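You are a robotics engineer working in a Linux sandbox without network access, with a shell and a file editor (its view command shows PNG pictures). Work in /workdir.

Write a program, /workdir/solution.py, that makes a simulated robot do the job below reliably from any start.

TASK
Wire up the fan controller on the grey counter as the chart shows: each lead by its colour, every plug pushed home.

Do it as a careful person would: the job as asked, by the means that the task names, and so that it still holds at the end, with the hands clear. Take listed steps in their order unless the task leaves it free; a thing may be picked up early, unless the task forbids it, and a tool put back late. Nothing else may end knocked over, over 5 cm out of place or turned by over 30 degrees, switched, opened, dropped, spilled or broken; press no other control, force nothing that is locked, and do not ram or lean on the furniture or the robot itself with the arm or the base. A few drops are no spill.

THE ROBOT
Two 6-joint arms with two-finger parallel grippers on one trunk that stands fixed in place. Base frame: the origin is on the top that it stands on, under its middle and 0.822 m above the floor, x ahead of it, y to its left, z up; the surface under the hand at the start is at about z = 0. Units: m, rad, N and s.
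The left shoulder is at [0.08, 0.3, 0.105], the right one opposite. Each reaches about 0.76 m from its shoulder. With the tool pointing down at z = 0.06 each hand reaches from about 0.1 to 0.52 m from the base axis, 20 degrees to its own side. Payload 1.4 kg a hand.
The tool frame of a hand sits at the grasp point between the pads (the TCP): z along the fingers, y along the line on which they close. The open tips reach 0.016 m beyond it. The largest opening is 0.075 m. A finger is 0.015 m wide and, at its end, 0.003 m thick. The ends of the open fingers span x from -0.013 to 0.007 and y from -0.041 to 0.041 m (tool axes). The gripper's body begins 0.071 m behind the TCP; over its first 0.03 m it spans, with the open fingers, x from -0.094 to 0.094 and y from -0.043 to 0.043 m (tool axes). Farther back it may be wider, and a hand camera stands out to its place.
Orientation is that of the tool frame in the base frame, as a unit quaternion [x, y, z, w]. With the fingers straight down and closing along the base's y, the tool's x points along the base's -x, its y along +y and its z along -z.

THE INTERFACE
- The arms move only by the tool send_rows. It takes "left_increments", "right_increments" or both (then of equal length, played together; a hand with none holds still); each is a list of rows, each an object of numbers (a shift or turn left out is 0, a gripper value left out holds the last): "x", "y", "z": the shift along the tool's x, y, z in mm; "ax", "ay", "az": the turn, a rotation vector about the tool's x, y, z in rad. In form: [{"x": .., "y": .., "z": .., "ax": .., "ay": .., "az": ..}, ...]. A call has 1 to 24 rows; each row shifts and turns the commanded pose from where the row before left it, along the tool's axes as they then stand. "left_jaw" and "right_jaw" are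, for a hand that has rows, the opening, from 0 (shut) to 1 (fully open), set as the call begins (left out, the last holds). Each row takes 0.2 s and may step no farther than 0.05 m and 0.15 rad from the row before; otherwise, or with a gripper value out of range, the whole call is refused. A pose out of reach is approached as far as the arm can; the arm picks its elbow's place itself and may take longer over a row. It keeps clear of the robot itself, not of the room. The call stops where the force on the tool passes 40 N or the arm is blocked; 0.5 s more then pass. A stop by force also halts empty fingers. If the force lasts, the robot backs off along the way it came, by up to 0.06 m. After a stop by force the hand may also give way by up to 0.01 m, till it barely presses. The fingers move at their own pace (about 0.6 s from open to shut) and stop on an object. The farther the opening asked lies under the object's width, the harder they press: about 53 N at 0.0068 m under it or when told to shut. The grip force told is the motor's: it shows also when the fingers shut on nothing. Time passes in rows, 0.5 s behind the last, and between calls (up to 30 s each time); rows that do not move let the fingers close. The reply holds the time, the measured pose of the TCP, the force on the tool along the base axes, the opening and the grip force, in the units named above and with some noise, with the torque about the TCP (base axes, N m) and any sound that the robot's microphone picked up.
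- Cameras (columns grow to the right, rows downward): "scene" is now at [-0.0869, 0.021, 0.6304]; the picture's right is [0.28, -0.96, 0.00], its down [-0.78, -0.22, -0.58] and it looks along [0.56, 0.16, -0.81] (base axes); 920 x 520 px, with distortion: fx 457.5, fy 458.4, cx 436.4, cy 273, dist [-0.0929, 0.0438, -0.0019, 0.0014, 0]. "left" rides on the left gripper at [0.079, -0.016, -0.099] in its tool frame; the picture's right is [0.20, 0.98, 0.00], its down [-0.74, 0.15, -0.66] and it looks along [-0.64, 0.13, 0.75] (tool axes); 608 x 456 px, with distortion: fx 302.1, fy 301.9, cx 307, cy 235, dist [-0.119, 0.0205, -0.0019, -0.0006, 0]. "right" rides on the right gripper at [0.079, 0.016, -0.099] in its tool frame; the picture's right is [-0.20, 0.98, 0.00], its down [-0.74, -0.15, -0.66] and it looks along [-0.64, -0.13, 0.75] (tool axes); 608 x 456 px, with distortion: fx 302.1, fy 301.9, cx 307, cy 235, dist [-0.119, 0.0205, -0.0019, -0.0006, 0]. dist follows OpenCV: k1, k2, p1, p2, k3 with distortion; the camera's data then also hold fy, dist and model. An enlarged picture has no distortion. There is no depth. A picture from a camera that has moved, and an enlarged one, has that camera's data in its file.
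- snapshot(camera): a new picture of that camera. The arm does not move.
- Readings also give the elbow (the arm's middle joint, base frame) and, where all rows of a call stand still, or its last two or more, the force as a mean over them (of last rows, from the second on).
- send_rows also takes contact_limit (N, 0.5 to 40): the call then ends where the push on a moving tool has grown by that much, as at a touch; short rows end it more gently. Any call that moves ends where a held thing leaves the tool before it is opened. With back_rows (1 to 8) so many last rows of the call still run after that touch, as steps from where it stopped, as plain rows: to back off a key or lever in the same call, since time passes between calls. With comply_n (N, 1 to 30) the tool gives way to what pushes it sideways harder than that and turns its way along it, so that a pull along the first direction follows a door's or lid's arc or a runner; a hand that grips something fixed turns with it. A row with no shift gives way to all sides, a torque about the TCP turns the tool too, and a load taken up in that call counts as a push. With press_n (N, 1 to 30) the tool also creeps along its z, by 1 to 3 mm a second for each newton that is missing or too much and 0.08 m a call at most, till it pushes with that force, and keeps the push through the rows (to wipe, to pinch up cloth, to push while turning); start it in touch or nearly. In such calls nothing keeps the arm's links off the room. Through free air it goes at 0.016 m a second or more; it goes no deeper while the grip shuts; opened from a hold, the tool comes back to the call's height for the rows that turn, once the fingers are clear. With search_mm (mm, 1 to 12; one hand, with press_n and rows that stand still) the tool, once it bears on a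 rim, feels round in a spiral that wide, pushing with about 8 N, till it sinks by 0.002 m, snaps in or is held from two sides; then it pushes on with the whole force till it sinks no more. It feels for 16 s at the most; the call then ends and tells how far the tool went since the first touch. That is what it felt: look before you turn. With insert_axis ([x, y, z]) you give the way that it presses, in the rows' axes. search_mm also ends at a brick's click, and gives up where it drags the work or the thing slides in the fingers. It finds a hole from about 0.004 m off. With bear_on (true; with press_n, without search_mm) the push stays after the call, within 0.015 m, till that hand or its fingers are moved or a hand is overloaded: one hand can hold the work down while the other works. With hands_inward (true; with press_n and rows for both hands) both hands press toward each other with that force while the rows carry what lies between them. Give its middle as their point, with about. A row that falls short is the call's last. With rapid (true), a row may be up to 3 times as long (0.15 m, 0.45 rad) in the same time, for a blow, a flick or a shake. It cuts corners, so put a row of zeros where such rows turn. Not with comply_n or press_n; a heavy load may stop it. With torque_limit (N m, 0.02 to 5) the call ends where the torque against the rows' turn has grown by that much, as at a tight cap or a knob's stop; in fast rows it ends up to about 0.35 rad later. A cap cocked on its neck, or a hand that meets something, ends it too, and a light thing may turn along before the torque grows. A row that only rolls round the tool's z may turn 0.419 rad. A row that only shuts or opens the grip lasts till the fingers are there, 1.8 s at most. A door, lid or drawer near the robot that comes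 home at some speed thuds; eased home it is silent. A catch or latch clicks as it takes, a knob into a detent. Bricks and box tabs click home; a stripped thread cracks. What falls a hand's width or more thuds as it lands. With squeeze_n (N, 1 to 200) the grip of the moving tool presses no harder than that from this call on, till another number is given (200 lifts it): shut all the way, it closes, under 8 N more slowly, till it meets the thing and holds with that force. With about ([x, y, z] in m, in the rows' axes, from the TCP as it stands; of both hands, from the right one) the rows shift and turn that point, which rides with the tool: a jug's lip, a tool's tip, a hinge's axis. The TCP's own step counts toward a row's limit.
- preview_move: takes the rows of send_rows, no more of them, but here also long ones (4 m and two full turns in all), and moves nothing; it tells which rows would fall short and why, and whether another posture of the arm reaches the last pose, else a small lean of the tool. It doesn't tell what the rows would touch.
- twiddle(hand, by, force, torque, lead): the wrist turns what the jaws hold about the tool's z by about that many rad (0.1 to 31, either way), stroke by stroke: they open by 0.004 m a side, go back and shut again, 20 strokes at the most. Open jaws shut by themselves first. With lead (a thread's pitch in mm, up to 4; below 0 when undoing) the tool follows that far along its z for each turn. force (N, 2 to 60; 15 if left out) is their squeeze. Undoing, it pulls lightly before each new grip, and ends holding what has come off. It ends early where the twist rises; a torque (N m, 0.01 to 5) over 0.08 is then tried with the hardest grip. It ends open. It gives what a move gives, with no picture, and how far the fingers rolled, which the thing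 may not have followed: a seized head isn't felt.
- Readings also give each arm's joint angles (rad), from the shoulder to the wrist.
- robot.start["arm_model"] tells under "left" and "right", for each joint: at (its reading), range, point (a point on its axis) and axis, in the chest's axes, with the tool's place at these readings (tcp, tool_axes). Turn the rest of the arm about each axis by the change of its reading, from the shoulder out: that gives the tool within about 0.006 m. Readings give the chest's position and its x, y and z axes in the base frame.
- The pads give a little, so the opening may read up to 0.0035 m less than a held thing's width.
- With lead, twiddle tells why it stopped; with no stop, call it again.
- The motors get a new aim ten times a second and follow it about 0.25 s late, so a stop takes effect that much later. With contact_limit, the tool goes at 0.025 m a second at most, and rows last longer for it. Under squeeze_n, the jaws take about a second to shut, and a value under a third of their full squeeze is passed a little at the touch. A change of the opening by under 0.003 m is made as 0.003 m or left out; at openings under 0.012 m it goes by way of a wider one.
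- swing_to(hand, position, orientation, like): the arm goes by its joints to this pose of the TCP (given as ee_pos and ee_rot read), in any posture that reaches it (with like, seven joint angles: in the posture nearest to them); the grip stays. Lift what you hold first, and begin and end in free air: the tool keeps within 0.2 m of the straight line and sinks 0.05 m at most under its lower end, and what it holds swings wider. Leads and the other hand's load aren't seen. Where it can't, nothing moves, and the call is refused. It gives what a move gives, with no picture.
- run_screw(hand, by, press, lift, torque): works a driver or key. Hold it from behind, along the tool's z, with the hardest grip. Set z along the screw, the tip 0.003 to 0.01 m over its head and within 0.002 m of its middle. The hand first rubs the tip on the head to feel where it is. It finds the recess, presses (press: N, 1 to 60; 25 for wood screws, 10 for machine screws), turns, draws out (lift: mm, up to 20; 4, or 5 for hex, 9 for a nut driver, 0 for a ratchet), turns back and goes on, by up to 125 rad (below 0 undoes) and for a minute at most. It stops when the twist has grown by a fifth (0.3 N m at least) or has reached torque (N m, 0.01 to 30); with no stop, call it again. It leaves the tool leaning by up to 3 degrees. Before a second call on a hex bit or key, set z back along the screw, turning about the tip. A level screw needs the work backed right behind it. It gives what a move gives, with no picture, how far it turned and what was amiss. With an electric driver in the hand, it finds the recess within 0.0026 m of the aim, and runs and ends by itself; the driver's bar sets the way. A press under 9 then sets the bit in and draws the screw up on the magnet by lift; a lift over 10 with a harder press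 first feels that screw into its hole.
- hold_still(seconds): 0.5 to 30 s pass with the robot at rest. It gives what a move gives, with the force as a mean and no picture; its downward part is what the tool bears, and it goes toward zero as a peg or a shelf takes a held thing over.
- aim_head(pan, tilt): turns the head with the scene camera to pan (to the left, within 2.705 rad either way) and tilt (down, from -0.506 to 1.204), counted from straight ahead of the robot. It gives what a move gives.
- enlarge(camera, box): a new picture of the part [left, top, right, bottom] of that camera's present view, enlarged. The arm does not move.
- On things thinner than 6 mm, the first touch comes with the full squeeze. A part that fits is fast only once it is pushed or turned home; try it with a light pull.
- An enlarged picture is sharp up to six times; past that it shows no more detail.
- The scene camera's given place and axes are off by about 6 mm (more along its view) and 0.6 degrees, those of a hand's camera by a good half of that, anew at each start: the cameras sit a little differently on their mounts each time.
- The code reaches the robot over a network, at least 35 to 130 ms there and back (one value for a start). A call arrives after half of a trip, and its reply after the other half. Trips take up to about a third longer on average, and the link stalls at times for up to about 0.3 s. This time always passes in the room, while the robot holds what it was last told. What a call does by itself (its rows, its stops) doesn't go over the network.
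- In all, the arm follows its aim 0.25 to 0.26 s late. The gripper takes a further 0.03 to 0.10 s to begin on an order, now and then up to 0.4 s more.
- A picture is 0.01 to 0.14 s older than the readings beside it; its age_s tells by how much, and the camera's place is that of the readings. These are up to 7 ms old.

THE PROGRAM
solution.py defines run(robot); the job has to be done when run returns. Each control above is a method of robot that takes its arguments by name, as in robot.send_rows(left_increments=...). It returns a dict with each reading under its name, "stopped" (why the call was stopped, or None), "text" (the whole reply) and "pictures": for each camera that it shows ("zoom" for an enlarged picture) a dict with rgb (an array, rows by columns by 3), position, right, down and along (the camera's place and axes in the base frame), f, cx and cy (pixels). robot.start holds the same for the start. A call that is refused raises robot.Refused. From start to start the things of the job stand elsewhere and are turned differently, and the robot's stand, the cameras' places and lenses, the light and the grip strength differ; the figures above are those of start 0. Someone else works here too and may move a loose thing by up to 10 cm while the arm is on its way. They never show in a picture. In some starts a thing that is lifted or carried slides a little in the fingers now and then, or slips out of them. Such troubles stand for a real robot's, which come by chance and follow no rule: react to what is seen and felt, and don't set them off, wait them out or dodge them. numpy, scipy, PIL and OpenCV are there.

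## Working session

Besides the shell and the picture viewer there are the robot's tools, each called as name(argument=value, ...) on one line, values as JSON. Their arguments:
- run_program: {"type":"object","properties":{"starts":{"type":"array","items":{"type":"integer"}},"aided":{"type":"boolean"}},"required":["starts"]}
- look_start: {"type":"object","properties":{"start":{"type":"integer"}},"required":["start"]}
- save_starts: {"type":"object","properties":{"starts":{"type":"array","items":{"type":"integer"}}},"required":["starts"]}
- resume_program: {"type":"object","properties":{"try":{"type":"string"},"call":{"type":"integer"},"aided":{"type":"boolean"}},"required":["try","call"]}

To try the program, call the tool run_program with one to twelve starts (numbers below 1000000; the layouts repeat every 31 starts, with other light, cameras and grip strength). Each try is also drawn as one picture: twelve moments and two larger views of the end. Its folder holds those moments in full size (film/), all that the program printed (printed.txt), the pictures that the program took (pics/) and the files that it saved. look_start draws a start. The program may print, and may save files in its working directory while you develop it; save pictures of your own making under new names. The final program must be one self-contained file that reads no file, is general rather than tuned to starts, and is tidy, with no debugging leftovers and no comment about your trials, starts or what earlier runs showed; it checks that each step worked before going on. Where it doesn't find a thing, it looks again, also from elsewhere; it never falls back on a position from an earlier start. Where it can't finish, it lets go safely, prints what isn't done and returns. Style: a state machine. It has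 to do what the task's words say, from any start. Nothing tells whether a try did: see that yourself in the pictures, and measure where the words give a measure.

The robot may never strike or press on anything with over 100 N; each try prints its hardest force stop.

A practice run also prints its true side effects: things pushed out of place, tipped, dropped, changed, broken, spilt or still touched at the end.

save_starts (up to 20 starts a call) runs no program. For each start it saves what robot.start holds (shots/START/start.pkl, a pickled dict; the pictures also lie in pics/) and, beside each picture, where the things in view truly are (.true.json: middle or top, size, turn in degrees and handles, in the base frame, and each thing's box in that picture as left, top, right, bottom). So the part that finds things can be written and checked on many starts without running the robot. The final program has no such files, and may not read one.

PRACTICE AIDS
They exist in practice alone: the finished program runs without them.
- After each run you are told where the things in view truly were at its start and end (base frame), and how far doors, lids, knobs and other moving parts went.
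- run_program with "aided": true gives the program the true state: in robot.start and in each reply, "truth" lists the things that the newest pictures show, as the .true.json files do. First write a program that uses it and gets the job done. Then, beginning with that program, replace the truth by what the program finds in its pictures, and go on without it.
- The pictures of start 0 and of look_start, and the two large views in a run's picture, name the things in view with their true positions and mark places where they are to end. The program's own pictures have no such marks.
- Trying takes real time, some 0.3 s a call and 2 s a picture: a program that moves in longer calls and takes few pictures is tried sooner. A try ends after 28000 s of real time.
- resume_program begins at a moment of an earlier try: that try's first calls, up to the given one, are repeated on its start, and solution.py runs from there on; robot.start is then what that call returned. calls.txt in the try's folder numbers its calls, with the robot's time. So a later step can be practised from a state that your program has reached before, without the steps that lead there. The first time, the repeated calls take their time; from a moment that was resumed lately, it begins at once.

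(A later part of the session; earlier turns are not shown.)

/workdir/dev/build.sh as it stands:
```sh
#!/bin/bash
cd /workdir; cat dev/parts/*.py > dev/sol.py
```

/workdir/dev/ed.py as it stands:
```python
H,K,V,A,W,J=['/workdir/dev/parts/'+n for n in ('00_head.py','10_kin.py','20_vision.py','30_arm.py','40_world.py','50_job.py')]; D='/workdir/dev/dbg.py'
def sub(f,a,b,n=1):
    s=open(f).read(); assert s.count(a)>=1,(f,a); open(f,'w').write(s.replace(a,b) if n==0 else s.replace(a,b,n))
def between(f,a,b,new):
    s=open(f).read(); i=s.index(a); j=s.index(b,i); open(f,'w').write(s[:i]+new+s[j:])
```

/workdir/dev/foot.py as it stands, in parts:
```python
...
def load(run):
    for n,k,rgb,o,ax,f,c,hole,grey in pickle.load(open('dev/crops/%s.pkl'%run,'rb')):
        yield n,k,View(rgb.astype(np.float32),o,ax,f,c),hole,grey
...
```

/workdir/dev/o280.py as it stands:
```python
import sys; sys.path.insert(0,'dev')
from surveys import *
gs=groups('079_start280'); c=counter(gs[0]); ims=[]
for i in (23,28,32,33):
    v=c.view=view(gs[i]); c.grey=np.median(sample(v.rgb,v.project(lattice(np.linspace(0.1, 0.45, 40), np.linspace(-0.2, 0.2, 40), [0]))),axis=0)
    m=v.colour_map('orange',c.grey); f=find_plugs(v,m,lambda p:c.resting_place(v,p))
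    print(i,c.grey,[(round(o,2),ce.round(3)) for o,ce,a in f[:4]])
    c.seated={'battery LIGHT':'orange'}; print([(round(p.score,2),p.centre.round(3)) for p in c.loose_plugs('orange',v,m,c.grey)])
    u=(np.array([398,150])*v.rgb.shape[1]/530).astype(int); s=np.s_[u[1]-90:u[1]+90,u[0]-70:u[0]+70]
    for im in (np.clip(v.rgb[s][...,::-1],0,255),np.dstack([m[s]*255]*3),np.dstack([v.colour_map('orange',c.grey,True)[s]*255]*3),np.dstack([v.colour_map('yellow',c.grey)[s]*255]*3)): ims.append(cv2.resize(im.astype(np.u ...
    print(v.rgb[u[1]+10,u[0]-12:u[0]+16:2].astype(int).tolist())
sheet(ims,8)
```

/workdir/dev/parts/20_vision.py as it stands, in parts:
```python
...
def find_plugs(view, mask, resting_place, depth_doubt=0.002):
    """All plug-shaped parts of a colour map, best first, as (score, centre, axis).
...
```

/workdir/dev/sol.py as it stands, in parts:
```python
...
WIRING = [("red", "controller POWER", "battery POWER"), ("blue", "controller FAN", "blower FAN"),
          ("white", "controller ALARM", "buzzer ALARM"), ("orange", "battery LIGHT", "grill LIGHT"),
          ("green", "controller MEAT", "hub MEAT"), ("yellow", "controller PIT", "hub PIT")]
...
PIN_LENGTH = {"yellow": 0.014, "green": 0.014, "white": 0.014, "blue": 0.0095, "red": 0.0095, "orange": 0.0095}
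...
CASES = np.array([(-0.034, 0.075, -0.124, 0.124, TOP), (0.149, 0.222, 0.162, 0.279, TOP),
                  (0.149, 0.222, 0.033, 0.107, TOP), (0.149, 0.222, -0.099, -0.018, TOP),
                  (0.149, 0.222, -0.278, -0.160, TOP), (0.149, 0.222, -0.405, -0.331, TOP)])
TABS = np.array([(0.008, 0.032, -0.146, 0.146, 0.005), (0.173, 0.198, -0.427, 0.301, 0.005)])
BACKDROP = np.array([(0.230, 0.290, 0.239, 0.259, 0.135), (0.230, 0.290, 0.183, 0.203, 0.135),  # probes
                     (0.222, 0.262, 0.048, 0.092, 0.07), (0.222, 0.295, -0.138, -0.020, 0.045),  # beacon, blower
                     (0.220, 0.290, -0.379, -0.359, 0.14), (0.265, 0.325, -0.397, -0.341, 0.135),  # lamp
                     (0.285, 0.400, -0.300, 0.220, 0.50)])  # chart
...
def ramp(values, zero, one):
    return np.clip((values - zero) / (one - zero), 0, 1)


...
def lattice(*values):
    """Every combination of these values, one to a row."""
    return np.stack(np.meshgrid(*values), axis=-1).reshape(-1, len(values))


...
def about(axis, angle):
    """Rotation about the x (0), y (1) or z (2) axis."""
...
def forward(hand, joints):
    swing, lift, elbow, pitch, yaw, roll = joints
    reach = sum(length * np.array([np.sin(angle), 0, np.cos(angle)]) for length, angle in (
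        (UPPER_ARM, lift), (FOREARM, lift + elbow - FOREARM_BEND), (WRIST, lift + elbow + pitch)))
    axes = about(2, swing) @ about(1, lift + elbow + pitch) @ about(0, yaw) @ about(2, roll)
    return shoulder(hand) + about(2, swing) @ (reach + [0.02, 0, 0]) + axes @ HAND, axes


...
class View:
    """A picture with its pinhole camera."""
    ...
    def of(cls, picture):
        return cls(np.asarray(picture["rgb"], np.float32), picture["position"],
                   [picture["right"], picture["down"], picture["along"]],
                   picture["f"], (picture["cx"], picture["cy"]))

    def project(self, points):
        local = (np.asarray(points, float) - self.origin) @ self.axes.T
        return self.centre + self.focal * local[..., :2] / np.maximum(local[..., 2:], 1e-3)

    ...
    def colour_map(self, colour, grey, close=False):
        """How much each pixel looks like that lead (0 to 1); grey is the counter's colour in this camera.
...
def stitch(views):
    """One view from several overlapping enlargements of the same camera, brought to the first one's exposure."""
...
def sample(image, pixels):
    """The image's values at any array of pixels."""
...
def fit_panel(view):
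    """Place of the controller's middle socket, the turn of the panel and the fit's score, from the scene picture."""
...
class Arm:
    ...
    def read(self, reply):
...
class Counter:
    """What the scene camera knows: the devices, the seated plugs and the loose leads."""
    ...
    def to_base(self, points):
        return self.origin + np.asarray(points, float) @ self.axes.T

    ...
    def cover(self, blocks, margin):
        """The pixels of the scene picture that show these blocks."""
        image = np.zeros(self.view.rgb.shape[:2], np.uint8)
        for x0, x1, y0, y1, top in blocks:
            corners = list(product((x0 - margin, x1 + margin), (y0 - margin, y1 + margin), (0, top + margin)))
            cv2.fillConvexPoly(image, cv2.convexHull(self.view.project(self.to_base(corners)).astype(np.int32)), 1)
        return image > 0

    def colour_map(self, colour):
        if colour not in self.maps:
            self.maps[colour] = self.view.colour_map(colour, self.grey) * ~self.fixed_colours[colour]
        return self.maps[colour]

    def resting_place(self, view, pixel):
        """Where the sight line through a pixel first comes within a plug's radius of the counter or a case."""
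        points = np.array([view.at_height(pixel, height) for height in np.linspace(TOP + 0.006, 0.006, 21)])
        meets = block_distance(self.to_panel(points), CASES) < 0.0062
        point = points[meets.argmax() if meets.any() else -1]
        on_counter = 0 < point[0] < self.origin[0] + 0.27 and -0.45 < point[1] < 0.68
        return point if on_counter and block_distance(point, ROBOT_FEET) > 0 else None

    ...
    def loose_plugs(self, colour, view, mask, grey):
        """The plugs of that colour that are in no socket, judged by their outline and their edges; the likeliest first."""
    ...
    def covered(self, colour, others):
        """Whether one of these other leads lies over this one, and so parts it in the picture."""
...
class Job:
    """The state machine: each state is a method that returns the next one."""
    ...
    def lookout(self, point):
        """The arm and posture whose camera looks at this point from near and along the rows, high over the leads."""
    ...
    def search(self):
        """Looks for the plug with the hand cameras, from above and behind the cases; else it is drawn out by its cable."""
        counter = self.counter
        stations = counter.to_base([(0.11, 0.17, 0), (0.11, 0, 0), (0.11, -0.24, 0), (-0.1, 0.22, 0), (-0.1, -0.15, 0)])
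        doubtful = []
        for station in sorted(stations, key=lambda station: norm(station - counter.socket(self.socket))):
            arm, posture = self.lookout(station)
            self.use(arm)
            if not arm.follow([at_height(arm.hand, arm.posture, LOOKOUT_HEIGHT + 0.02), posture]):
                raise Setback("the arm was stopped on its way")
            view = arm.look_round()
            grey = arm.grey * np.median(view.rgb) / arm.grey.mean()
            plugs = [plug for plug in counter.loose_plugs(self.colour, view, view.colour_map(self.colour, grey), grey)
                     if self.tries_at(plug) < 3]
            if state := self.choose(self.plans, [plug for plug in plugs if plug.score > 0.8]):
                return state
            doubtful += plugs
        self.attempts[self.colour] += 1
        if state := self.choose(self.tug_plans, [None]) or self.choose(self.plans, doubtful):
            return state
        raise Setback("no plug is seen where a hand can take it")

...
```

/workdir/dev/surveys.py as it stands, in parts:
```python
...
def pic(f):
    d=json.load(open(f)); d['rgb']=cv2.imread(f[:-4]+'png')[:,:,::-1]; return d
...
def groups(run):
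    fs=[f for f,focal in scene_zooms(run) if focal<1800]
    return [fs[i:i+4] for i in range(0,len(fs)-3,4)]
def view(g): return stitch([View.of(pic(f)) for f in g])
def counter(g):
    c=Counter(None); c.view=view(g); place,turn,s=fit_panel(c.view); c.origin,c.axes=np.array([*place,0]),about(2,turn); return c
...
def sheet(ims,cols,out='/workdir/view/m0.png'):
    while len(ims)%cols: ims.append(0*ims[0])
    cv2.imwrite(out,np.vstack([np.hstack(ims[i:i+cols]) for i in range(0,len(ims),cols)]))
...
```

View /workdir/view/m0.png

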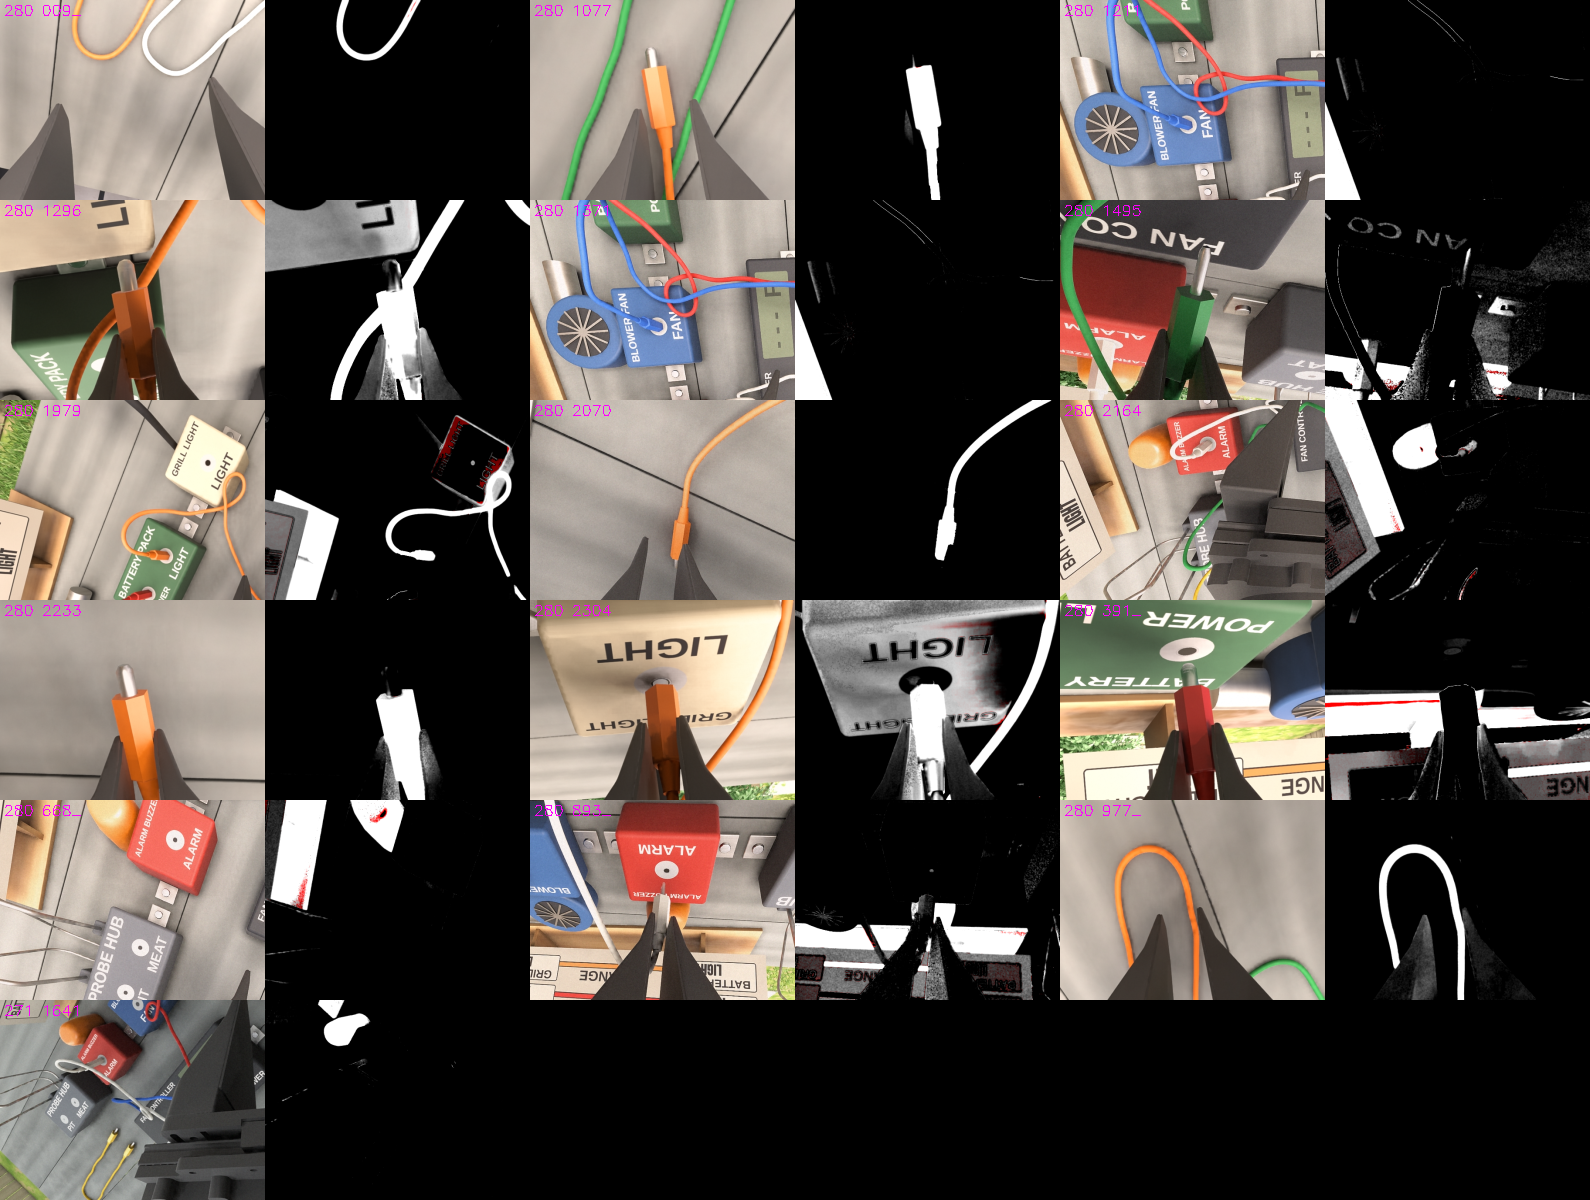

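```bash
cd /workdir; python - <<'E'
import sys; sys.path.insert(0,'dev')
from ed import *
sub(J,'''        stations = counter.to_base([(0.11, 0.17, 0), (0.11, 0, 0), (0.11, -0.24, 0), (-0.1, 0.22, 0), (-0.1, -0.15, 0)])
''','''        stations = counter.to_base([(0.11, 0.17, 0), (0.11, 0, 0), (0.11, -0.24, 0),
                                    (-0.1, 0.22, 0), (-0.1, -0.15, 0), (-0.03, -0.34, 0)])
''')
E
sh dev/build.sh; awk 'length>125{print FILENAME": "FNR": "length}' dev/sol.py; diff dev/solution_079.py dev/sol.py; cat > dev/chk.py <<'E'
import sys,pickle,time; sys.path.insert(0,'dev')
from surveys import *
import sol_old
class R: start=pickle.load(open('shots/0/start.pkl','rb'))
j=Job(R())
for y in (0.13,0.18,0.23):
    j.counter.origin=np.array([0.337,y,0]); j.counter.axes=np.eye(3); p=j.counter.to_base((-0.03,-0.34,0)); a,q=j.lookout(p); print(a.hand,p,forward(a.hand,q)[0].round(3),q.round(2))
bare=lattice(np.linspace(0.1, 0.45, 40), np.linspace(-0.2, 0.2, 40), [0])
for run in ('079_start280','077_start271','079_start281','079_start278','079_start284'):
    g=groups(run)[0]; out=[]
    for M in (sol_old,sol):
        c=M.Counter(None); c.view=M.stitch([M.View.of(pic(f)) for f in g]); place,turn,s=fit_panel(c.view); c.origin,c.axes=np.array([*place,0]),about(2,turn); c.grey=np.median(sample(c.view.rgb,c.view.project(bare)),axis=0)
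        dev=c.cover(np.vstack([CASES,TABS,BACKDROP]),0.004)
        for col in PIN_LENGTH: c.fixed_colours[col]=cv2.dilate((dev&(c.view.colour_map(col,c.grey)>0.3)).astype(np.uint8),np.ones((3,3),np.uint8))>0
        cols=[w[0] for w in WIRING]
        print(run,M.__name__,int(c.grey[0]),[(col,[round(float(p.score),2) for p in c.loose_plugs(col,c.view,c.colour_map(col),c.grey)]) for col in ('orange','yellow','red')],[col for i,col in enumerate(cols) if c.covered(col,cols[i+1:])])
E
python dev/chk.py
```

```text
280,283c280,285
<         if colour == "orange" and close:
<             high += 11 * ramp(self.rgb[..., 0], 232, 244)  # where red is at its limit, orange looks yellowish
<         return (ramp(hue, low - 3, low + 2) * ramp(hue, high + 3, high - 2)
<                 * ramp(saturation * np.maximum(value, 1), 0.2, 0.4) * ramp(value, 0.2, 0.4))
---
>         glare = ramp(self.rgb[..., 0], 232, 244) * (colour == "orange")  # where red is at its limit, orange looks yellow
>         high += 11 * glare * close
>         likeness = (ramp(hue, low - 3, low + 2) * ramp(hue, high + 3, high - 2)
>                     * ramp(saturation * np.maximum(value, 1), 0.2, 0.4) * ramp(value, 0.2, 0.4))
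>         surrounded = cv2.morphologyEx(likeness, cv2.MORPH_CLOSE, np.ones((17, 17)))
>         return np.maximum(likeness, surrounded * glare * (hue > low) * (hue < 75) * (saturation > 0.12))
705,706c707,725
< def stands_high(view, hole, grey, tolerance):
<     """Whether the plug in a socket stands off the ring: the hole shows under it, or its outline lies too high."""
---
> def foot_height(view, hole, grey, colour):
>     """How high a coloured plug's front stands, by where its colour ends over the ring; 0 if cables hide that."""
>     sight, along, across = view.origin - hole, np.arange(-0.002, 0.0068, 0.0002), np.linspace(-0.004, 0.004, 17)
>     toward = direction(bearing(sight))
>     pixels = view.project(hole + along[:, None] * toward + across[:, None, None] * np.cross(UP, toward))
>     chromas, masks = np.ptp(sample(view.rgb / grey, pixels), axis=2), sample(view.colour_map(colour, grey, True), pixels)
>     gaps = []
>     for aside, chroma, mask in zip(across, chromas, masks):
>         pale = chroma < chroma[:6].mean() * np.where(mask > 0.9, 0.35, 0.5)
>         end = pale.argmax() if pale.any() else len(along) - 1
>         if end > 6 and mask[:end - 3].min() > 0.5 and pale[end + 1:].all():
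>             gaps.append(np.sqrt(RADIUS ** 2 - aside ** 2) - along[end])
>     return np.percentile(gaps, 25) * sight[2] / norm(sight[:2]) if len(gaps) > 3 else 0
> 
> 
> def stands_high(view, hole, grey, colour, tolerance):
>     """Whether the plug in a socket stands off the ring: the hole shows under it, or its front or outline lies too high."""
>     if colour != "white" and foot_height(view, hole, grey, colour) > tolerance + 0.0002:
>         return True
1164c1183
<         return stands_high(self.socket_view(name), self.holes[name], self.grey, tolerance)
---
>         return stands_high(self.socket_view(name), self.holes[name], self.grey, self.seated[name], tolerance)
1735c1754,1755
<         stations = counter.to_base([(0.11, 0.17, 0), (0.11, 0, 0), (0.11, -0.24, 0), (-0.1, 0.22, 0), (-0.1, -0.15, 0)])
---
>         stations = counter.to_base([(0.11, 0.17, 0), (0.11, 0, 0), (0.11, -0.24, 0),
>                                     (-0.1, 0.22, 0), (-0.1, -0.15, 0), (-0.03, -0.34, 0)])
right [ 0.307 -0.21   0.   ] [ 0.307 -0.15   0.18 ] [ 0.97  0.09  1.7   1.47  0.51 -1.35]
right [ 0.307 -0.16   0.   ] [ 0.307 -0.16   0.18 ] [ 0.95  0.07  1.71  1.47  0.51 -1.34]
right [ 0.307 -0.11   0.   ] [ 0.307 -0.11   0.18 ] [ 1.05  0.16  1.61  1.46  0.52 -1.38]
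079_start280 sol_old 204 [('orange', []), ('yellow', [0.69, 0.66]), ('red', [0.95, 0.93])] []
079_start280 sol 204 [('orange', [0.67]), ('yellow', [0.69, 0.66]), ('red', [0.95, 0.93])] []
077_start271 sol_old 209 [('orange', []), ('yellow', [0.9, 0.84, 0.79]), ('red', [0.94, 0.93])] ['orange', 'green']
077_start271 sol 209 [('orange', [0.63]), ('yellow', [0.9, 0.84, 0.79]), ('red', [0.94, 0.93])] ['orange', 'green']
079_start281 sol_old 172 [('orange', [0.89, 0.85]), ('yellow', [0.81, 0.81]), ('red', [0.94, 0.93])] ['white']
079_start281 sol 172 [('orange', [0.89, 0.85]), ('yellow', [0.81, 0.81]), ('red', [0.94, 0.93])] ['white']
079_start278 sol_old 150 [('orange', [0.94, 0.93]), ('yellow', [0.88, 0.88]), ('red', [0.94, 0.94])] []
079_start278 sol 150 [('orange', [0.94, 0.93]), ('yellow', [0.88, 0.88]), ('red', [0.94, 0.94])] []
079_start284 sol_old 119 [('orange', [0.95, 0.94]), ('yellow', [0.84, 0.81]), ('red', [0.96, 0.93])] []
079_start284 sol 119 [('orange', [0.95, 0.94]), ('yellow', [0.84, 0.81]), ('red', [0.96, 0.93])] []
```

```bash
cd /workdir; cat > dev/chk2.py <<'E'
import sys; sys.path.insert(0,'dev')
from surveys import *
bare=lattice(np.linspace(0.1, 0.45, 40), np.linspace(-0.2, 0.2, 40), [0]); ims=[]
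for run,col,p in (('079_start280','orange',(0.272,-0.085,0.006)),('079_start280','yellow',(0.378,0.368,0.006)),('077_start271','orange',None),('079_start280','white',(0.425,-0.1,0.006))):
    v=view(groups(run)[0]); g=np.median(sample(v.rgb,v.project(bare)),axis=0); m=v.colour_map(col,g)
    if p is None:
        c=counter(groups(run)[0]); f=[x for x in find_plugs(v,m*~c.cover(np.vstack([CASES,TABS,BACKDROP]),0.004),lambda q:c.resting_place(v,q))]; p=f[0][1]; print([(round(x[0],2),x[1].round(3)) for x in f[:3]])
    u=v.project(np.array(p)).astype(int); s=np.s_[u[1]-65:u[1]+65,u[0]-100:u[0]+100]
    for im in (np.clip(v.rgb[s][...,::-1],0,255),np.dstack([m[s]*255]*3),np.dstack([v.colour_map(col,g,True)[s]*(120 if col=='white' else 255)]*3)): ims.append(cv2.resize(im.astype(np.uint8),None,fx=2.5,fy=2.5,interpolation=cv2.INTER_NEAREST))
    col_=v.rgb[u[1]-50:u[1]+50:2,u[0]].astype(int); print(run,col,g,[x for x in col_.tolist() if max(x)-min(x)>20 or max(x)>245])
sheet(ims,3)
E
python dev/chk2.py
```

```text
079_start280 orange [204.17577 198.45316 189.4573 ] [[217, 206, 196], [209, 198, 188], [206, 192, 181], [213, 188, 163], [256, 228, 172], [256, 228, 162], [256, 227, 160], [256, 228, 159], [251, 201, 127], [256, 196, 118], [256, 194, 113], [253, 180, 102], [169, 119, 79], [101, 84, 74]]
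079_start280 yellow [204.17577 198.45316 189.4573 ] [[211, 202, 190], [216, 208, 184], [256, 256, 226], [255, 255, 224], [256, 256, 179], [253, 250, 118], [255, 253, 113], [256, 254, 123], [154, 133, 55], [84, 66, 47], [158, 148, 137], [217, 209, 196], [233, 223, 212], [231, 220, 207], [248, 242, 215], [256, 256, 227], [256, 255, 224], [256, 256, 182], [253, 246, 112], [255, 247, 103], [256, 250, 111], [156, 140, 57], [86, 71, 53], [149, 140, 128]]
[(np.float64(0.64), array([ 0.248, -0.103,  0.005])), (np.float64(0.61), array([ 0.204, -0.278,  0.007])), (np.float64(0.57), array([ 0.201, -0.257,  0.007]))]
077_start271 orange [209.66222 217.26013 214.06781] [[256, 193, 82], [256, 192, 82], [255, 202, 103], [110, 74, 35], [160, 150, 134], [244, 216, 137], [256, 221, 98], [256, 221, 95], [256, 223, 100], [255, 197, 90], [251, 157, 64], [240, 132, 45], [247, 141, 70], [85, 39, 14]]
079_start280 white [204.17577 198.45316 189.4573 ] [[266, 267, 267], [266, 267, 268], [266, 267, 267], [266, 267, 268], [266, 267, 268], [266, 267, 268], [266, 267, 268], [266, 267, 268], [266, 267, 266], [266, 267, 267]]
```

View /workdir/view/m0.png

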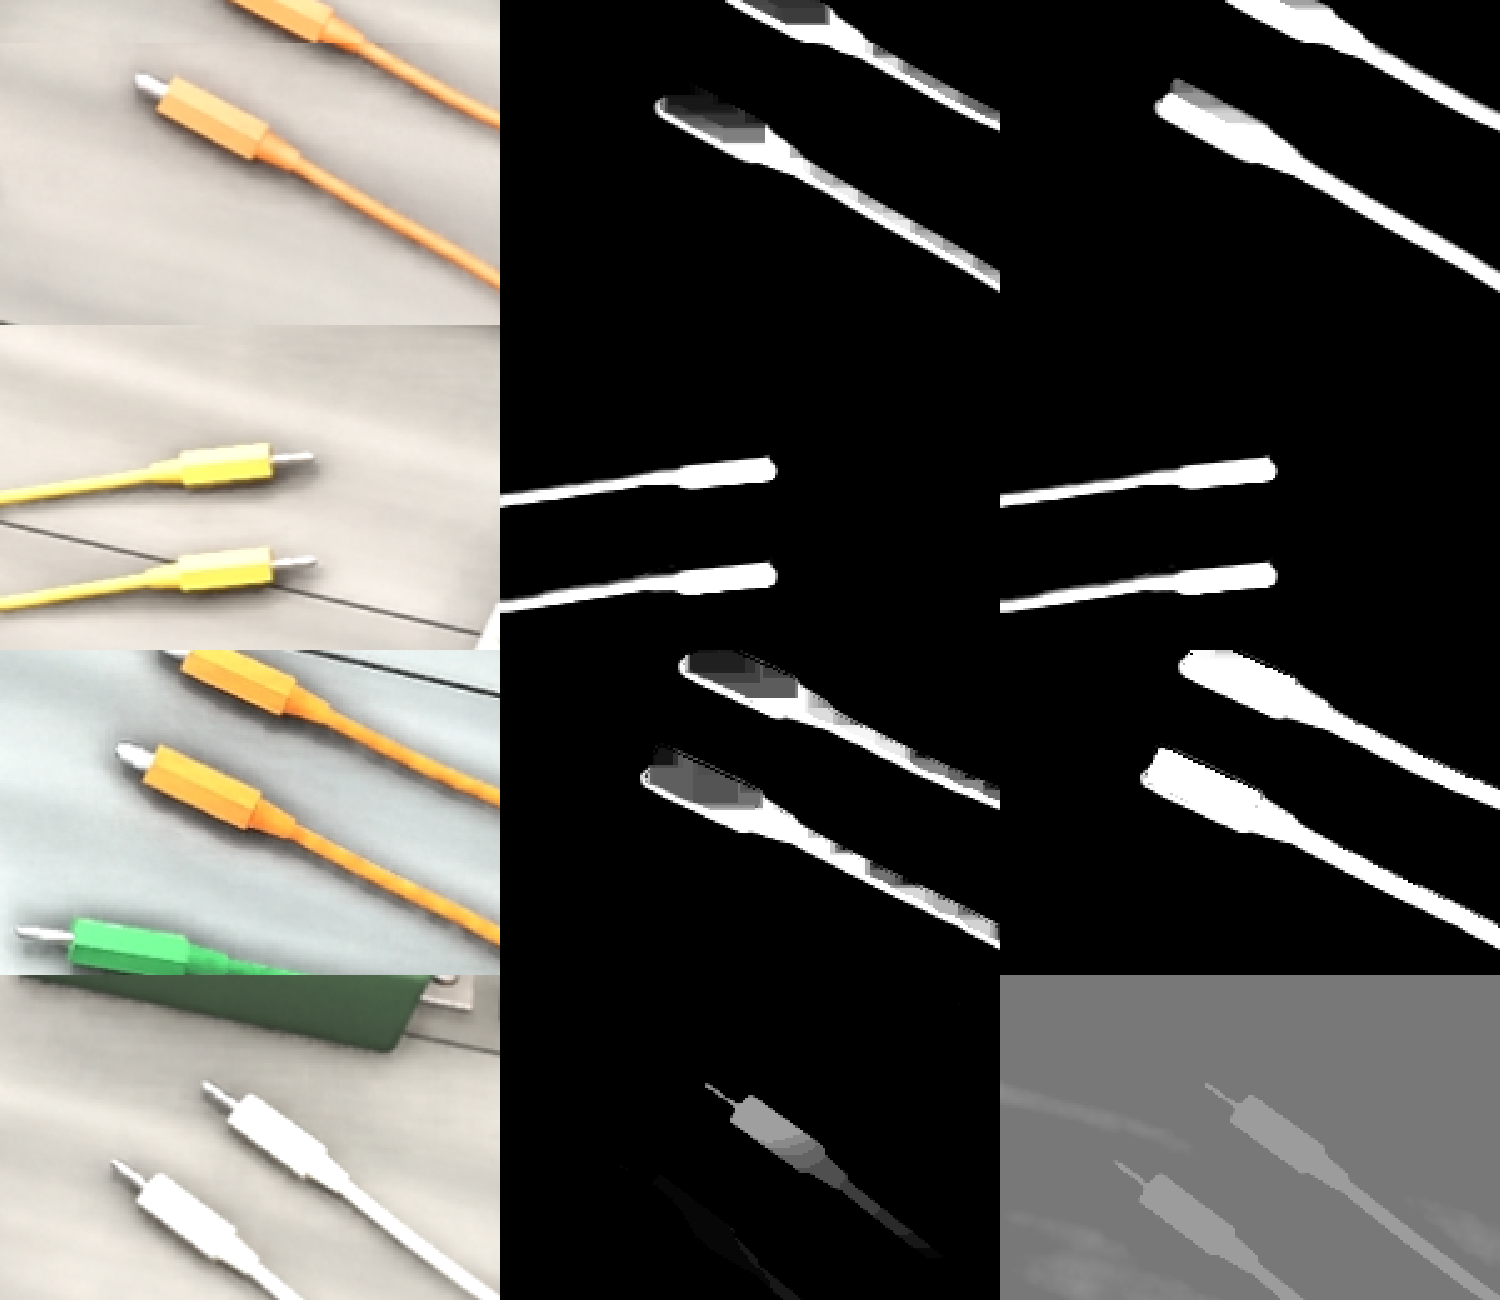

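```bash
cd /workdir; python - <<'E'
import sys; sys.path.insert(0,'dev')
from ed import *
sub(V,'''        high += 11 * glare * close
''','''        high += 11 * glare
''')
E
sh dev/build.sh; cat > dev/chk3.py <<'E'
import sys; sys.path.insert(0,'dev')
from surveys import *
import sol_old
bare=lattice(np.linspace(0.1, 0.45, 40), np.linspace(-0.2, 0.2, 40), [0])
runs=sorted({os.path.basename(r) for r in glob.glob('runs/0[5-7]*_start*')}); best={}
for r in runs: best[r.split('start')[1]]=r
part=int(sys.argv[1]); done=0
for run in sorted(best.values())[part::2]:
    fs=sorted(glob.glob('runs/%s/pics/0[0-3]?_zoom.json'%run)); g=[f for f in fs if (d:=json.load(open(f)))['position'][2]>0.55 and d['f']<1800][:4]
    if len(g)<4: continue
    v=view(g); grey=np.median(sample(v.rgb,v.project(bare)),axis=0)
    if grey[0]<158: continue
    place,turn,s=fit_panel(v); out=[]
    for M in (sol_old,sol):
        c=M.Counter(None); c.view=M.View(v.rgb,v.origin,v.axes,v.focal,v.centre); c.origin,c.axes=np.array([*place,0]),about(2,turn); c.grey=grey
        dev=c.cover(np.vstack([CASES,TABS,BACKDROP]),0.004)
        for col in PIN_LENGTH: c.fixed_colours[col]=cv2.dilate((dev&(c.view.colour_map(col,c.grey)>0.3)).astype(np.uint8),np.ones((3,3),np.uint8))>0
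        cols=[w[0] for w in WIRING]
        out.append(' '.join('%.2f@%d'%(p.score,p.centre[1]*100) for p in c.loose_plugs('orange',c.view,c.colour_map('orange'),c.grey))+' '+''.join(col[0] for i,col in enumerate(cols) if c.covered(col,cols[i+1:])))
    print(run,'L%d'%(int(run.split('start')[1])%31),int(grey[0]),' | '.join(out),flush=True)
E
(timeout 150 python dev/chk3.py 0 > /tmp/a0 2>&1 & timeout 150 python dev/chk3.py 1 > /tmp/a1 2>&1; wait); cat /tmp/a0 /tmp/a1 | sort -k3 -n
```

```text
074_start252 L4 158 0.94@-1 0.92@-1  | 0.94@-1 0.92@-1 
073_start240 L23 159 0.96@-9 0.95@-9 o | 0.96@-9 0.95@-9 o
077_start272 L24 161 0.95@-4 0.95@-4  | 0.95@-4 0.95@-4 
077_start267 L19 163 0.82@-11 0.74@-13  | 0.94@-12 0.93@-13 
068_start178 L23 165 0.96@-8 0.96@-9 o | 0.96@-8 0.96@-9 o
076_start263 L15 166 0.87@-1 0.81@-3 o | 0.92@-1 0.92@-3 o
077_start275 L27 167 0.92@-3 0.91@-6 wo | 0.92@-3 0.91@-6 wo
057_start4 L4 170 0.95@-1 0.91@-1  | 0.96@-1 0.93@-1 
066_start130 L6 170 0.92@-2 0.90@-1  | 0.95@-2 0.94@-1 
068_start180 L25 171 0.96@12 0.88@12 o | 0.96@12 0.88@12 o
067_start173 L18 172 0.93@0 0.90@-1  | 0.95@0 0.93@-1 
073_start219 L2 172 0.87@-9 0.84@-6 w | 0.87@-9 0.84@-6 w
079_start281 L2 172 0.89@-8 0.85@-5 w | 0.89@-8 0.85@-5 w
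065_start115 L22 176 0.93@1 0.91@1  | 0.94@1 0.94@1 
077_start274 L26 177 0.92@-6 0.89@-7 o | 0.96@-6 0.94@-7 o
069_start187 L1 178 0.94@-7 0.91@-9  | 0.95@-7 0.93@-9 
073_start222 L5 178 0.95@1 0.88@1  | 0.96@1 0.94@1 
075_start257 L9 179 0.81@-9  | 0.95@-9 0.95@-9 
059_start18 L18 180 0.84@1 0.84@0  | 0.95@0 0.94@1 
073_start221 L4 181 0.87@-1 0.81@-1  | 0.96@-1 0.94@-1 
057_start10 L10 188 0.77@0 0.74@1  | 0.94@1 0.94@0 w
074_start254 L6 190 0.81@-1 0.70@-2  | 0.94@-2 0.92@-1 
074_start253 L5 197 0.78@1 0.77@1 0.65@0  | 0.92@1 0.91@1 
079_start280 L1 204   | 0.82@-7 0.79@-8 
077_start271 L23 209  og | 0.96@-8 0.94@-9 og
```

```bash
cd /workdir; cat > dev/chk4.py <<'E'
import sys; sys.path.insert(0,'dev')
from surveys import *
bare=lattice(np.linspace(0.1, 0.45, 40), np.linspace(-0.2, 0.2, 40), [0])
for run in '077_start267 077_start274 075_start257 057_start10 074_start254 074_start253 079_start280 077_start271 079_start278 079_start284 079_start285 079_start286'.split():
    fs=sorted(glob.glob('runs/%s/pics/0[0-3]?_zoom.json'%run)); g=[f for f in fs if (d:=json.load(open(f)))['position'][2]>0.55 and d['f']<1800][:4]
    v=view(g); grey=np.median(sample(v.rgb,v.project(bare)),axis=0)
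    rgb=np.minimum(cv2.GaussianBlur(v.rgb,(0,0),0.7)/grey,255/grey.max()).astype(np.float32); h,s,val=cv2.split(cv2.cvtColor(rgb,cv2.COLOR_RGB2HSV))
    out=[]
    for ys in ((0.3,0.6),(-0.25,0.05)):
        u=v.project(lattice(np.arange(0.2,0.47,0.0007),np.arange(*ys,0.0007),[0.004])).astype(int); u=u[(u>=0).all(1)&(u[:,0]<h.shape[1])&(u[:,1]<h.shape[0])]
        H,S,R=h[u[:,1],u[:,0]],s[u[:,1],u[:,0]],v.rgb[u[:,1],u[:,0],0]; k=(H>20)&(H<76)&(S>0.3)&(R>236)
        out.append((int(k.sum()),np.percentile(H[k],[2,20,50,80,98]).round().tolist() if k.any() else None))
    print(run,int(grey[0]),'yellow',out[0],'orange',out[1])
E
python dev/chk4.py
```

```text
077_start267 163 yellow (5962, [48.0, 55.0, 60.0, 60.0, 60.0]) orange (3248, [26.0, 30.0, 34.0, 36.0, 38.0])
077_start274 177 yellow (1774, [50.0, 52.0, 55.0, 60.0, 60.0]) orange (2713, [26.0, 28.0, 30.0, 33.0, 36.0])
075_start257 179 yellow (4286, [50.0, 60.0, 60.0, 60.0, 60.0]) orange (3606, [26.0, 30.0, 34.0, 38.0, 48.0])
057_start10 188 yellow (2091, [51.0, 54.0, 59.0, 60.0, 60.0]) orange (4978, [26.0, 30.0, 34.0, 38.0, 44.0])
074_start254 190 yellow (2196, [52.0, 58.0, 60.0, 60.0, 61.0]) orange (4556, [27.0, 30.0, 32.0, 35.0, 40.0])
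074_start253 197 yellow (29, [40.0, 45.0, 53.0, 56.0, 59.0]) orange (4206, [28.0, 31.0, 33.0, 36.0, 43.0])
079_start280 204 yellow (2952, [52.0, 56.0, 60.0, 60.0, 61.0]) orange (3411, [29.0, 33.0, 36.0, 39.0, 46.0])
077_start271 209 yellow (4382, [52.0, 56.0, 59.0, 60.0, 60.0]) orange (3845, [30.0, 36.0, 40.0, 44.0, 51.0])
079_start278 150 yellow (2269, [50.0, 53.0, 56.0, 59.0, 60.0]) orange (3062, [25.0, 26.0, 27.0, 28.0, 30.0])
079_start284 119 yellow (0, None) orange (0, None)
079_start285 152 yellow (2984, [46.0, 47.0, 51.0, 56.0, 59.0]) orange (2721, [24.0, 25.0, 26.0, 27.0, 28.0])
079_start286 141 yellow (4493, [46.0, 47.0, 50.0, 53.0, 57.0]) orange (984, [25.0, 25.0, 26.0, 27.0, 27.0])
```

```bash
cd /workdir; python - <<'E'
import sys; sys.path.insert(0,'dev')
from ed import *
between(V,'        glare = ramp(self.rgb','    def edge_map','''        vivid = ramp(hue, low - 3, low + 2) * ramp(saturation * np.maximum(value, 1), 0.2, 0.4) * ramp(value, 0.2, 0.4)
        likeness = vivid * ramp(hue, high + 3, high - 2)
        if colour != "orange":
            return likeness
        # Where red is at its limit, orange looks yellow; such glare counts beside true orange and between it.
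        glare = ramp(self.rgb[..., 0], 232, 244) * (close or cv2.dilate(likeness * (value > 0.9), np.ones((37, 37))))
        likeness = vivid * ramp(hue - 11 * glare, high + 3, high - 2)
        surrounded = cv2.morphologyEx(likeness, cv2.MORPH_CLOSE, np.ones((17, 17)))
        return np.maximum(likeness, surrounded * glare * (hue > low) * (hue < 75) * (saturation > 0.12))

''')
E
sh dev/build.sh; awk 'length>125{print FILENAME": "FNR": "length}' dev/sol.py; cat > dev/chk5.py <<'E'
import sys; sys.path.insert(0,'dev')
from surveys import *
import sol_old
bare=lattice(np.linspace(0.1, 0.45, 40), np.linspace(-0.2, 0.2, 40), [0])
for run in sorted(os.path.basename(r) for r in glob.glob('runs/07[579]_start*')):
    fs=sorted(glob.glob('runs/%s/pics/0[0-3]?_zoom.json'%run)); g=[f for f in fs if (d:=json.load(open(f)))['position'][2]>0.55 and d['f']<1800][:4]
    v=view(g); grey=np.median(sample(v.rgb,v.project(bare)),axis=0); u=v.project(lattice(np.arange(0.25,0.49,0.001),np.arange(0.3,0.62,0.001),[0.004]))
    old=sol_old.View(v.rgb,v.origin,v.axes,v.focal,v.centre); y=sample(v.colour_map('yellow',grey),u)>0.5
    print(run[-3:],int(grey[0]),y.sum(),*['%.2f'%sample(w.colour_map('orange',grey),u)[y].mean() for w in (old,v)],end=' | ')
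E
(timeout 100 python dev/chk3.py 0 > /tmp/a0 2>&1 & timeout 100 python dev/chk3.py 1 > /tmp/a1 2>&1; wait); cat /tmp/a0 /tmp/a1 | sort -k3 -n | tail -12; python dev/chk5.py; echo; python dev/o280.py | grep -v '^\[\[' | grep -v '^[0-9]' | cut -c1-70
```

```text
079_start281 L2 172 0.89@-8 0.85@-5 w | 0.89@-8 0.85@-5 w
065_start115 L22 176 0.93@1 0.91@1  | 0.94@1 0.94@1 
077_start274 L26 177 0.92@-6 0.89@-7 o | 0.96@-6 0.94@-7 o
069_start187 L1 178 0.94@-7 0.91@-9  | 0.95@-7 0.93@-9 
073_start222 L5 178 0.95@1 0.88@1  | 0.96@1 0.94@1 
075_start257 L9 179 0.81@-9  | 0.95@-9 0.95@-9 
059_start18 L18 180 0.84@1 0.84@0  | 0.95@0 0.94@1 
073_start221 L4 181 0.87@-1 0.81@-1  | 0.96@-1 0.94@-1 
057_start10 L10 188 0.77@0 0.74@1  | 0.94@0 0.94@1 w
074_start254 L6 190 0.81@-1 0.70@-2  | 0.94@-2 0.92@-1 
074_start253 L5 197 0.78@1 0.77@1 0.65@0  | 0.92@1 0.91@1 
077_start271 L23 209  og | 0.96@-8 0.94@-9 og
257 179 3382 0.00 0.00 | 258 157 2882 0.00 0.00 | 259 130 4036 0.00 0.00 | 260 153 3296 0.00 0.00 | 261 141 3513 0.00 0.00 | 262 145 3226 0.00 0.00 | 263 166 2224 0.00 0.00 | 264 132 4311 0.00 0.00 | 265 144 3952 0.00 0.00 | 266 153 3467 0.00 0.00 | 267 163 4342 0.00 0.00 | 268 138 3931 0.00 0.00 | 269 135 4011 0.00 0.00 | 270 150 2684 0.00 0.00 | 271 209 3147 0.00 0.00 | 272 161 3851 0.00 0.00 | 274 177 2244 0.00 0.00 | 275 167 3560 0.00 0.00 | 276 145 2660 0.00 0.00 | 277 147 3950 0.00 0.00 | 278 150 2205 0.00 0.00 | 279 131 4403 0.00 0.00 | 280 204 2803 0.00 0.00 | 281 172 3579 0.00 0.00 | 282 134 3751 0.00 0.00 | 283 139 2936 0.00 0.00 | 284 119 2484 0.00 0.00 | 285 152 2772 0.00 0.00 | 286 141 4329 0.00 0.00 | 287 130 2691 0.00 0.00 | 
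[(np.float64(0.84), array([ 0.318, -0.134,  0.006])), (np.float64(0.8)
[(np.float64(0.84), array([ 0.318, -0.134,  0.006])), (np.float64(0.8)
[(np.float64(0.84), array([ 0.317, -0.124,  0.005])), (np.float64(0.8)
[(np.float64(0.86), array([ 0.315, -0.114,  0.006])), (np.float64(0.8)
```

```bash
cd /workdir && sh dev/build.sh && python -c "import ast;ast.parse(open('dev/sol.py').read())" && diff <(cat solution.py) dev/sol.py | head -200; wc -l dev/sol.py
```

```text
280,283c280,288
<         if colour == "orange" and close:
<             high += 11 * ramp(self.rgb[..., 0], 232, 244)  # where red is at its limit, orange looks yellowish
<         return (ramp(hue, low - 3, low + 2) * ramp(hue, high + 3, high - 2)
<                 * ramp(saturation * np.maximum(value, 1), 0.2, 0.4) * ramp(value, 0.2, 0.4))
---
>         vivid = ramp(hue, low - 3, low + 2) * ramp(saturation * np.maximum(value, 1), 0.2, 0.4) * ramp(value, 0.2, 0.4)
>         likeness = vivid * ramp(hue, high + 3, high - 2)
>         if colour != "orange":
>             return likeness
>         # Where red is at its limit, orange looks yellow; such glare counts beside true orange and between it.
>         glare = ramp(self.rgb[..., 0], 232, 244) * (close or cv2.dilate(likeness * (value > 0.9), np.ones((37, 37))))
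>         likeness = vivid * ramp(hue - 11 * glare, high + 3, high - 2)
>         surrounded = cv2.morphologyEx(likeness, cv2.MORPH_CLOSE, np.ones((17, 17)))
>         return np.maximum(likeness, surrounded * glare * (hue > low) * (hue < 75) * (saturation > 0.12))
705,706c710,728
< def stands_high(view, hole, grey, tolerance):
<     """Whether the plug in a socket stands off the ring: the hole shows under it, or its outline lies too high."""
---
> def foot_height(view, hole, grey, colour):
>     """How high a coloured plug's front stands, by where its colour ends over the ring; 0 if cables hide that."""
>     sight, along, across = view.origin - hole, np.arange(-0.002, 0.0068, 0.0002), np.linspace(-0.004, 0.004, 17)
>     toward = direction(bearing(sight))
>     pixels = view.project(hole + along[:, None] * toward + across[:, None, None] * np.cross(UP, toward))
>     chromas, masks = np.ptp(sample(view.rgb / grey, pixels), axis=2), sample(view.colour_map(colour, grey, True), pixels)
>     gaps = []
>     for aside, chroma, mask in zip(across, chromas, masks):
>         pale = chroma < chroma[:6].mean() * np.where(mask > 0.9, 0.35, 0.5)
>         end = pale.argmax() if pale.any() else len(along) - 1
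>         if end > 6 and mask[:end - 3].min() > 0.5 and pale[end + 1:].all():
>             gaps.append(np.sqrt(RADIUS ** 2 - aside ** 2) - along[end])
>     return np.percentile(gaps, 25) * sight[2] / norm(sight[:2]) if len(gaps) > 3 else 0
> 
> 
> def stands_high(view, hole, grey, colour, tolerance):
>     """Whether the plug in a socket stands off the ring: the hole shows under it, or its front or outline lies too high."""
>     if colour != "white" and foot_height(view, hole, grey, colour) > tolerance + 0.0002:
>         return True
1164c1186
<         return stands_high(self.socket_view(name), self.holes[name], self.grey, tolerance)
---
>         return stands_high(self.socket_view(name), self.holes[name], self.grey, self.seated[name], tolerance)
1735c1757,1758
<         stations = counter.to_base([(0.11, 0.17, 0), (0.11, 0, 0), (0.11, -0.24, 0), (-0.1, 0.22, 0), (-0.1, -0.15, 0)])
---
>         stations = counter.to_base([(0.11, 0.17, 0), (0.11, 0, 0), (0.11, -0.24, 0),
>                                     (-0.1, 0.22, 0), (-0.1, -0.15, 0), (-0.03, -0.34, 0)])
2123 dev/sol.py
```

```bash
cd /workdir && cp dev/sol.py solution.py && cp solution.py dev/solution_080.py && cp -r dev/parts dev/parts_080
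```

```text
(no output)
```

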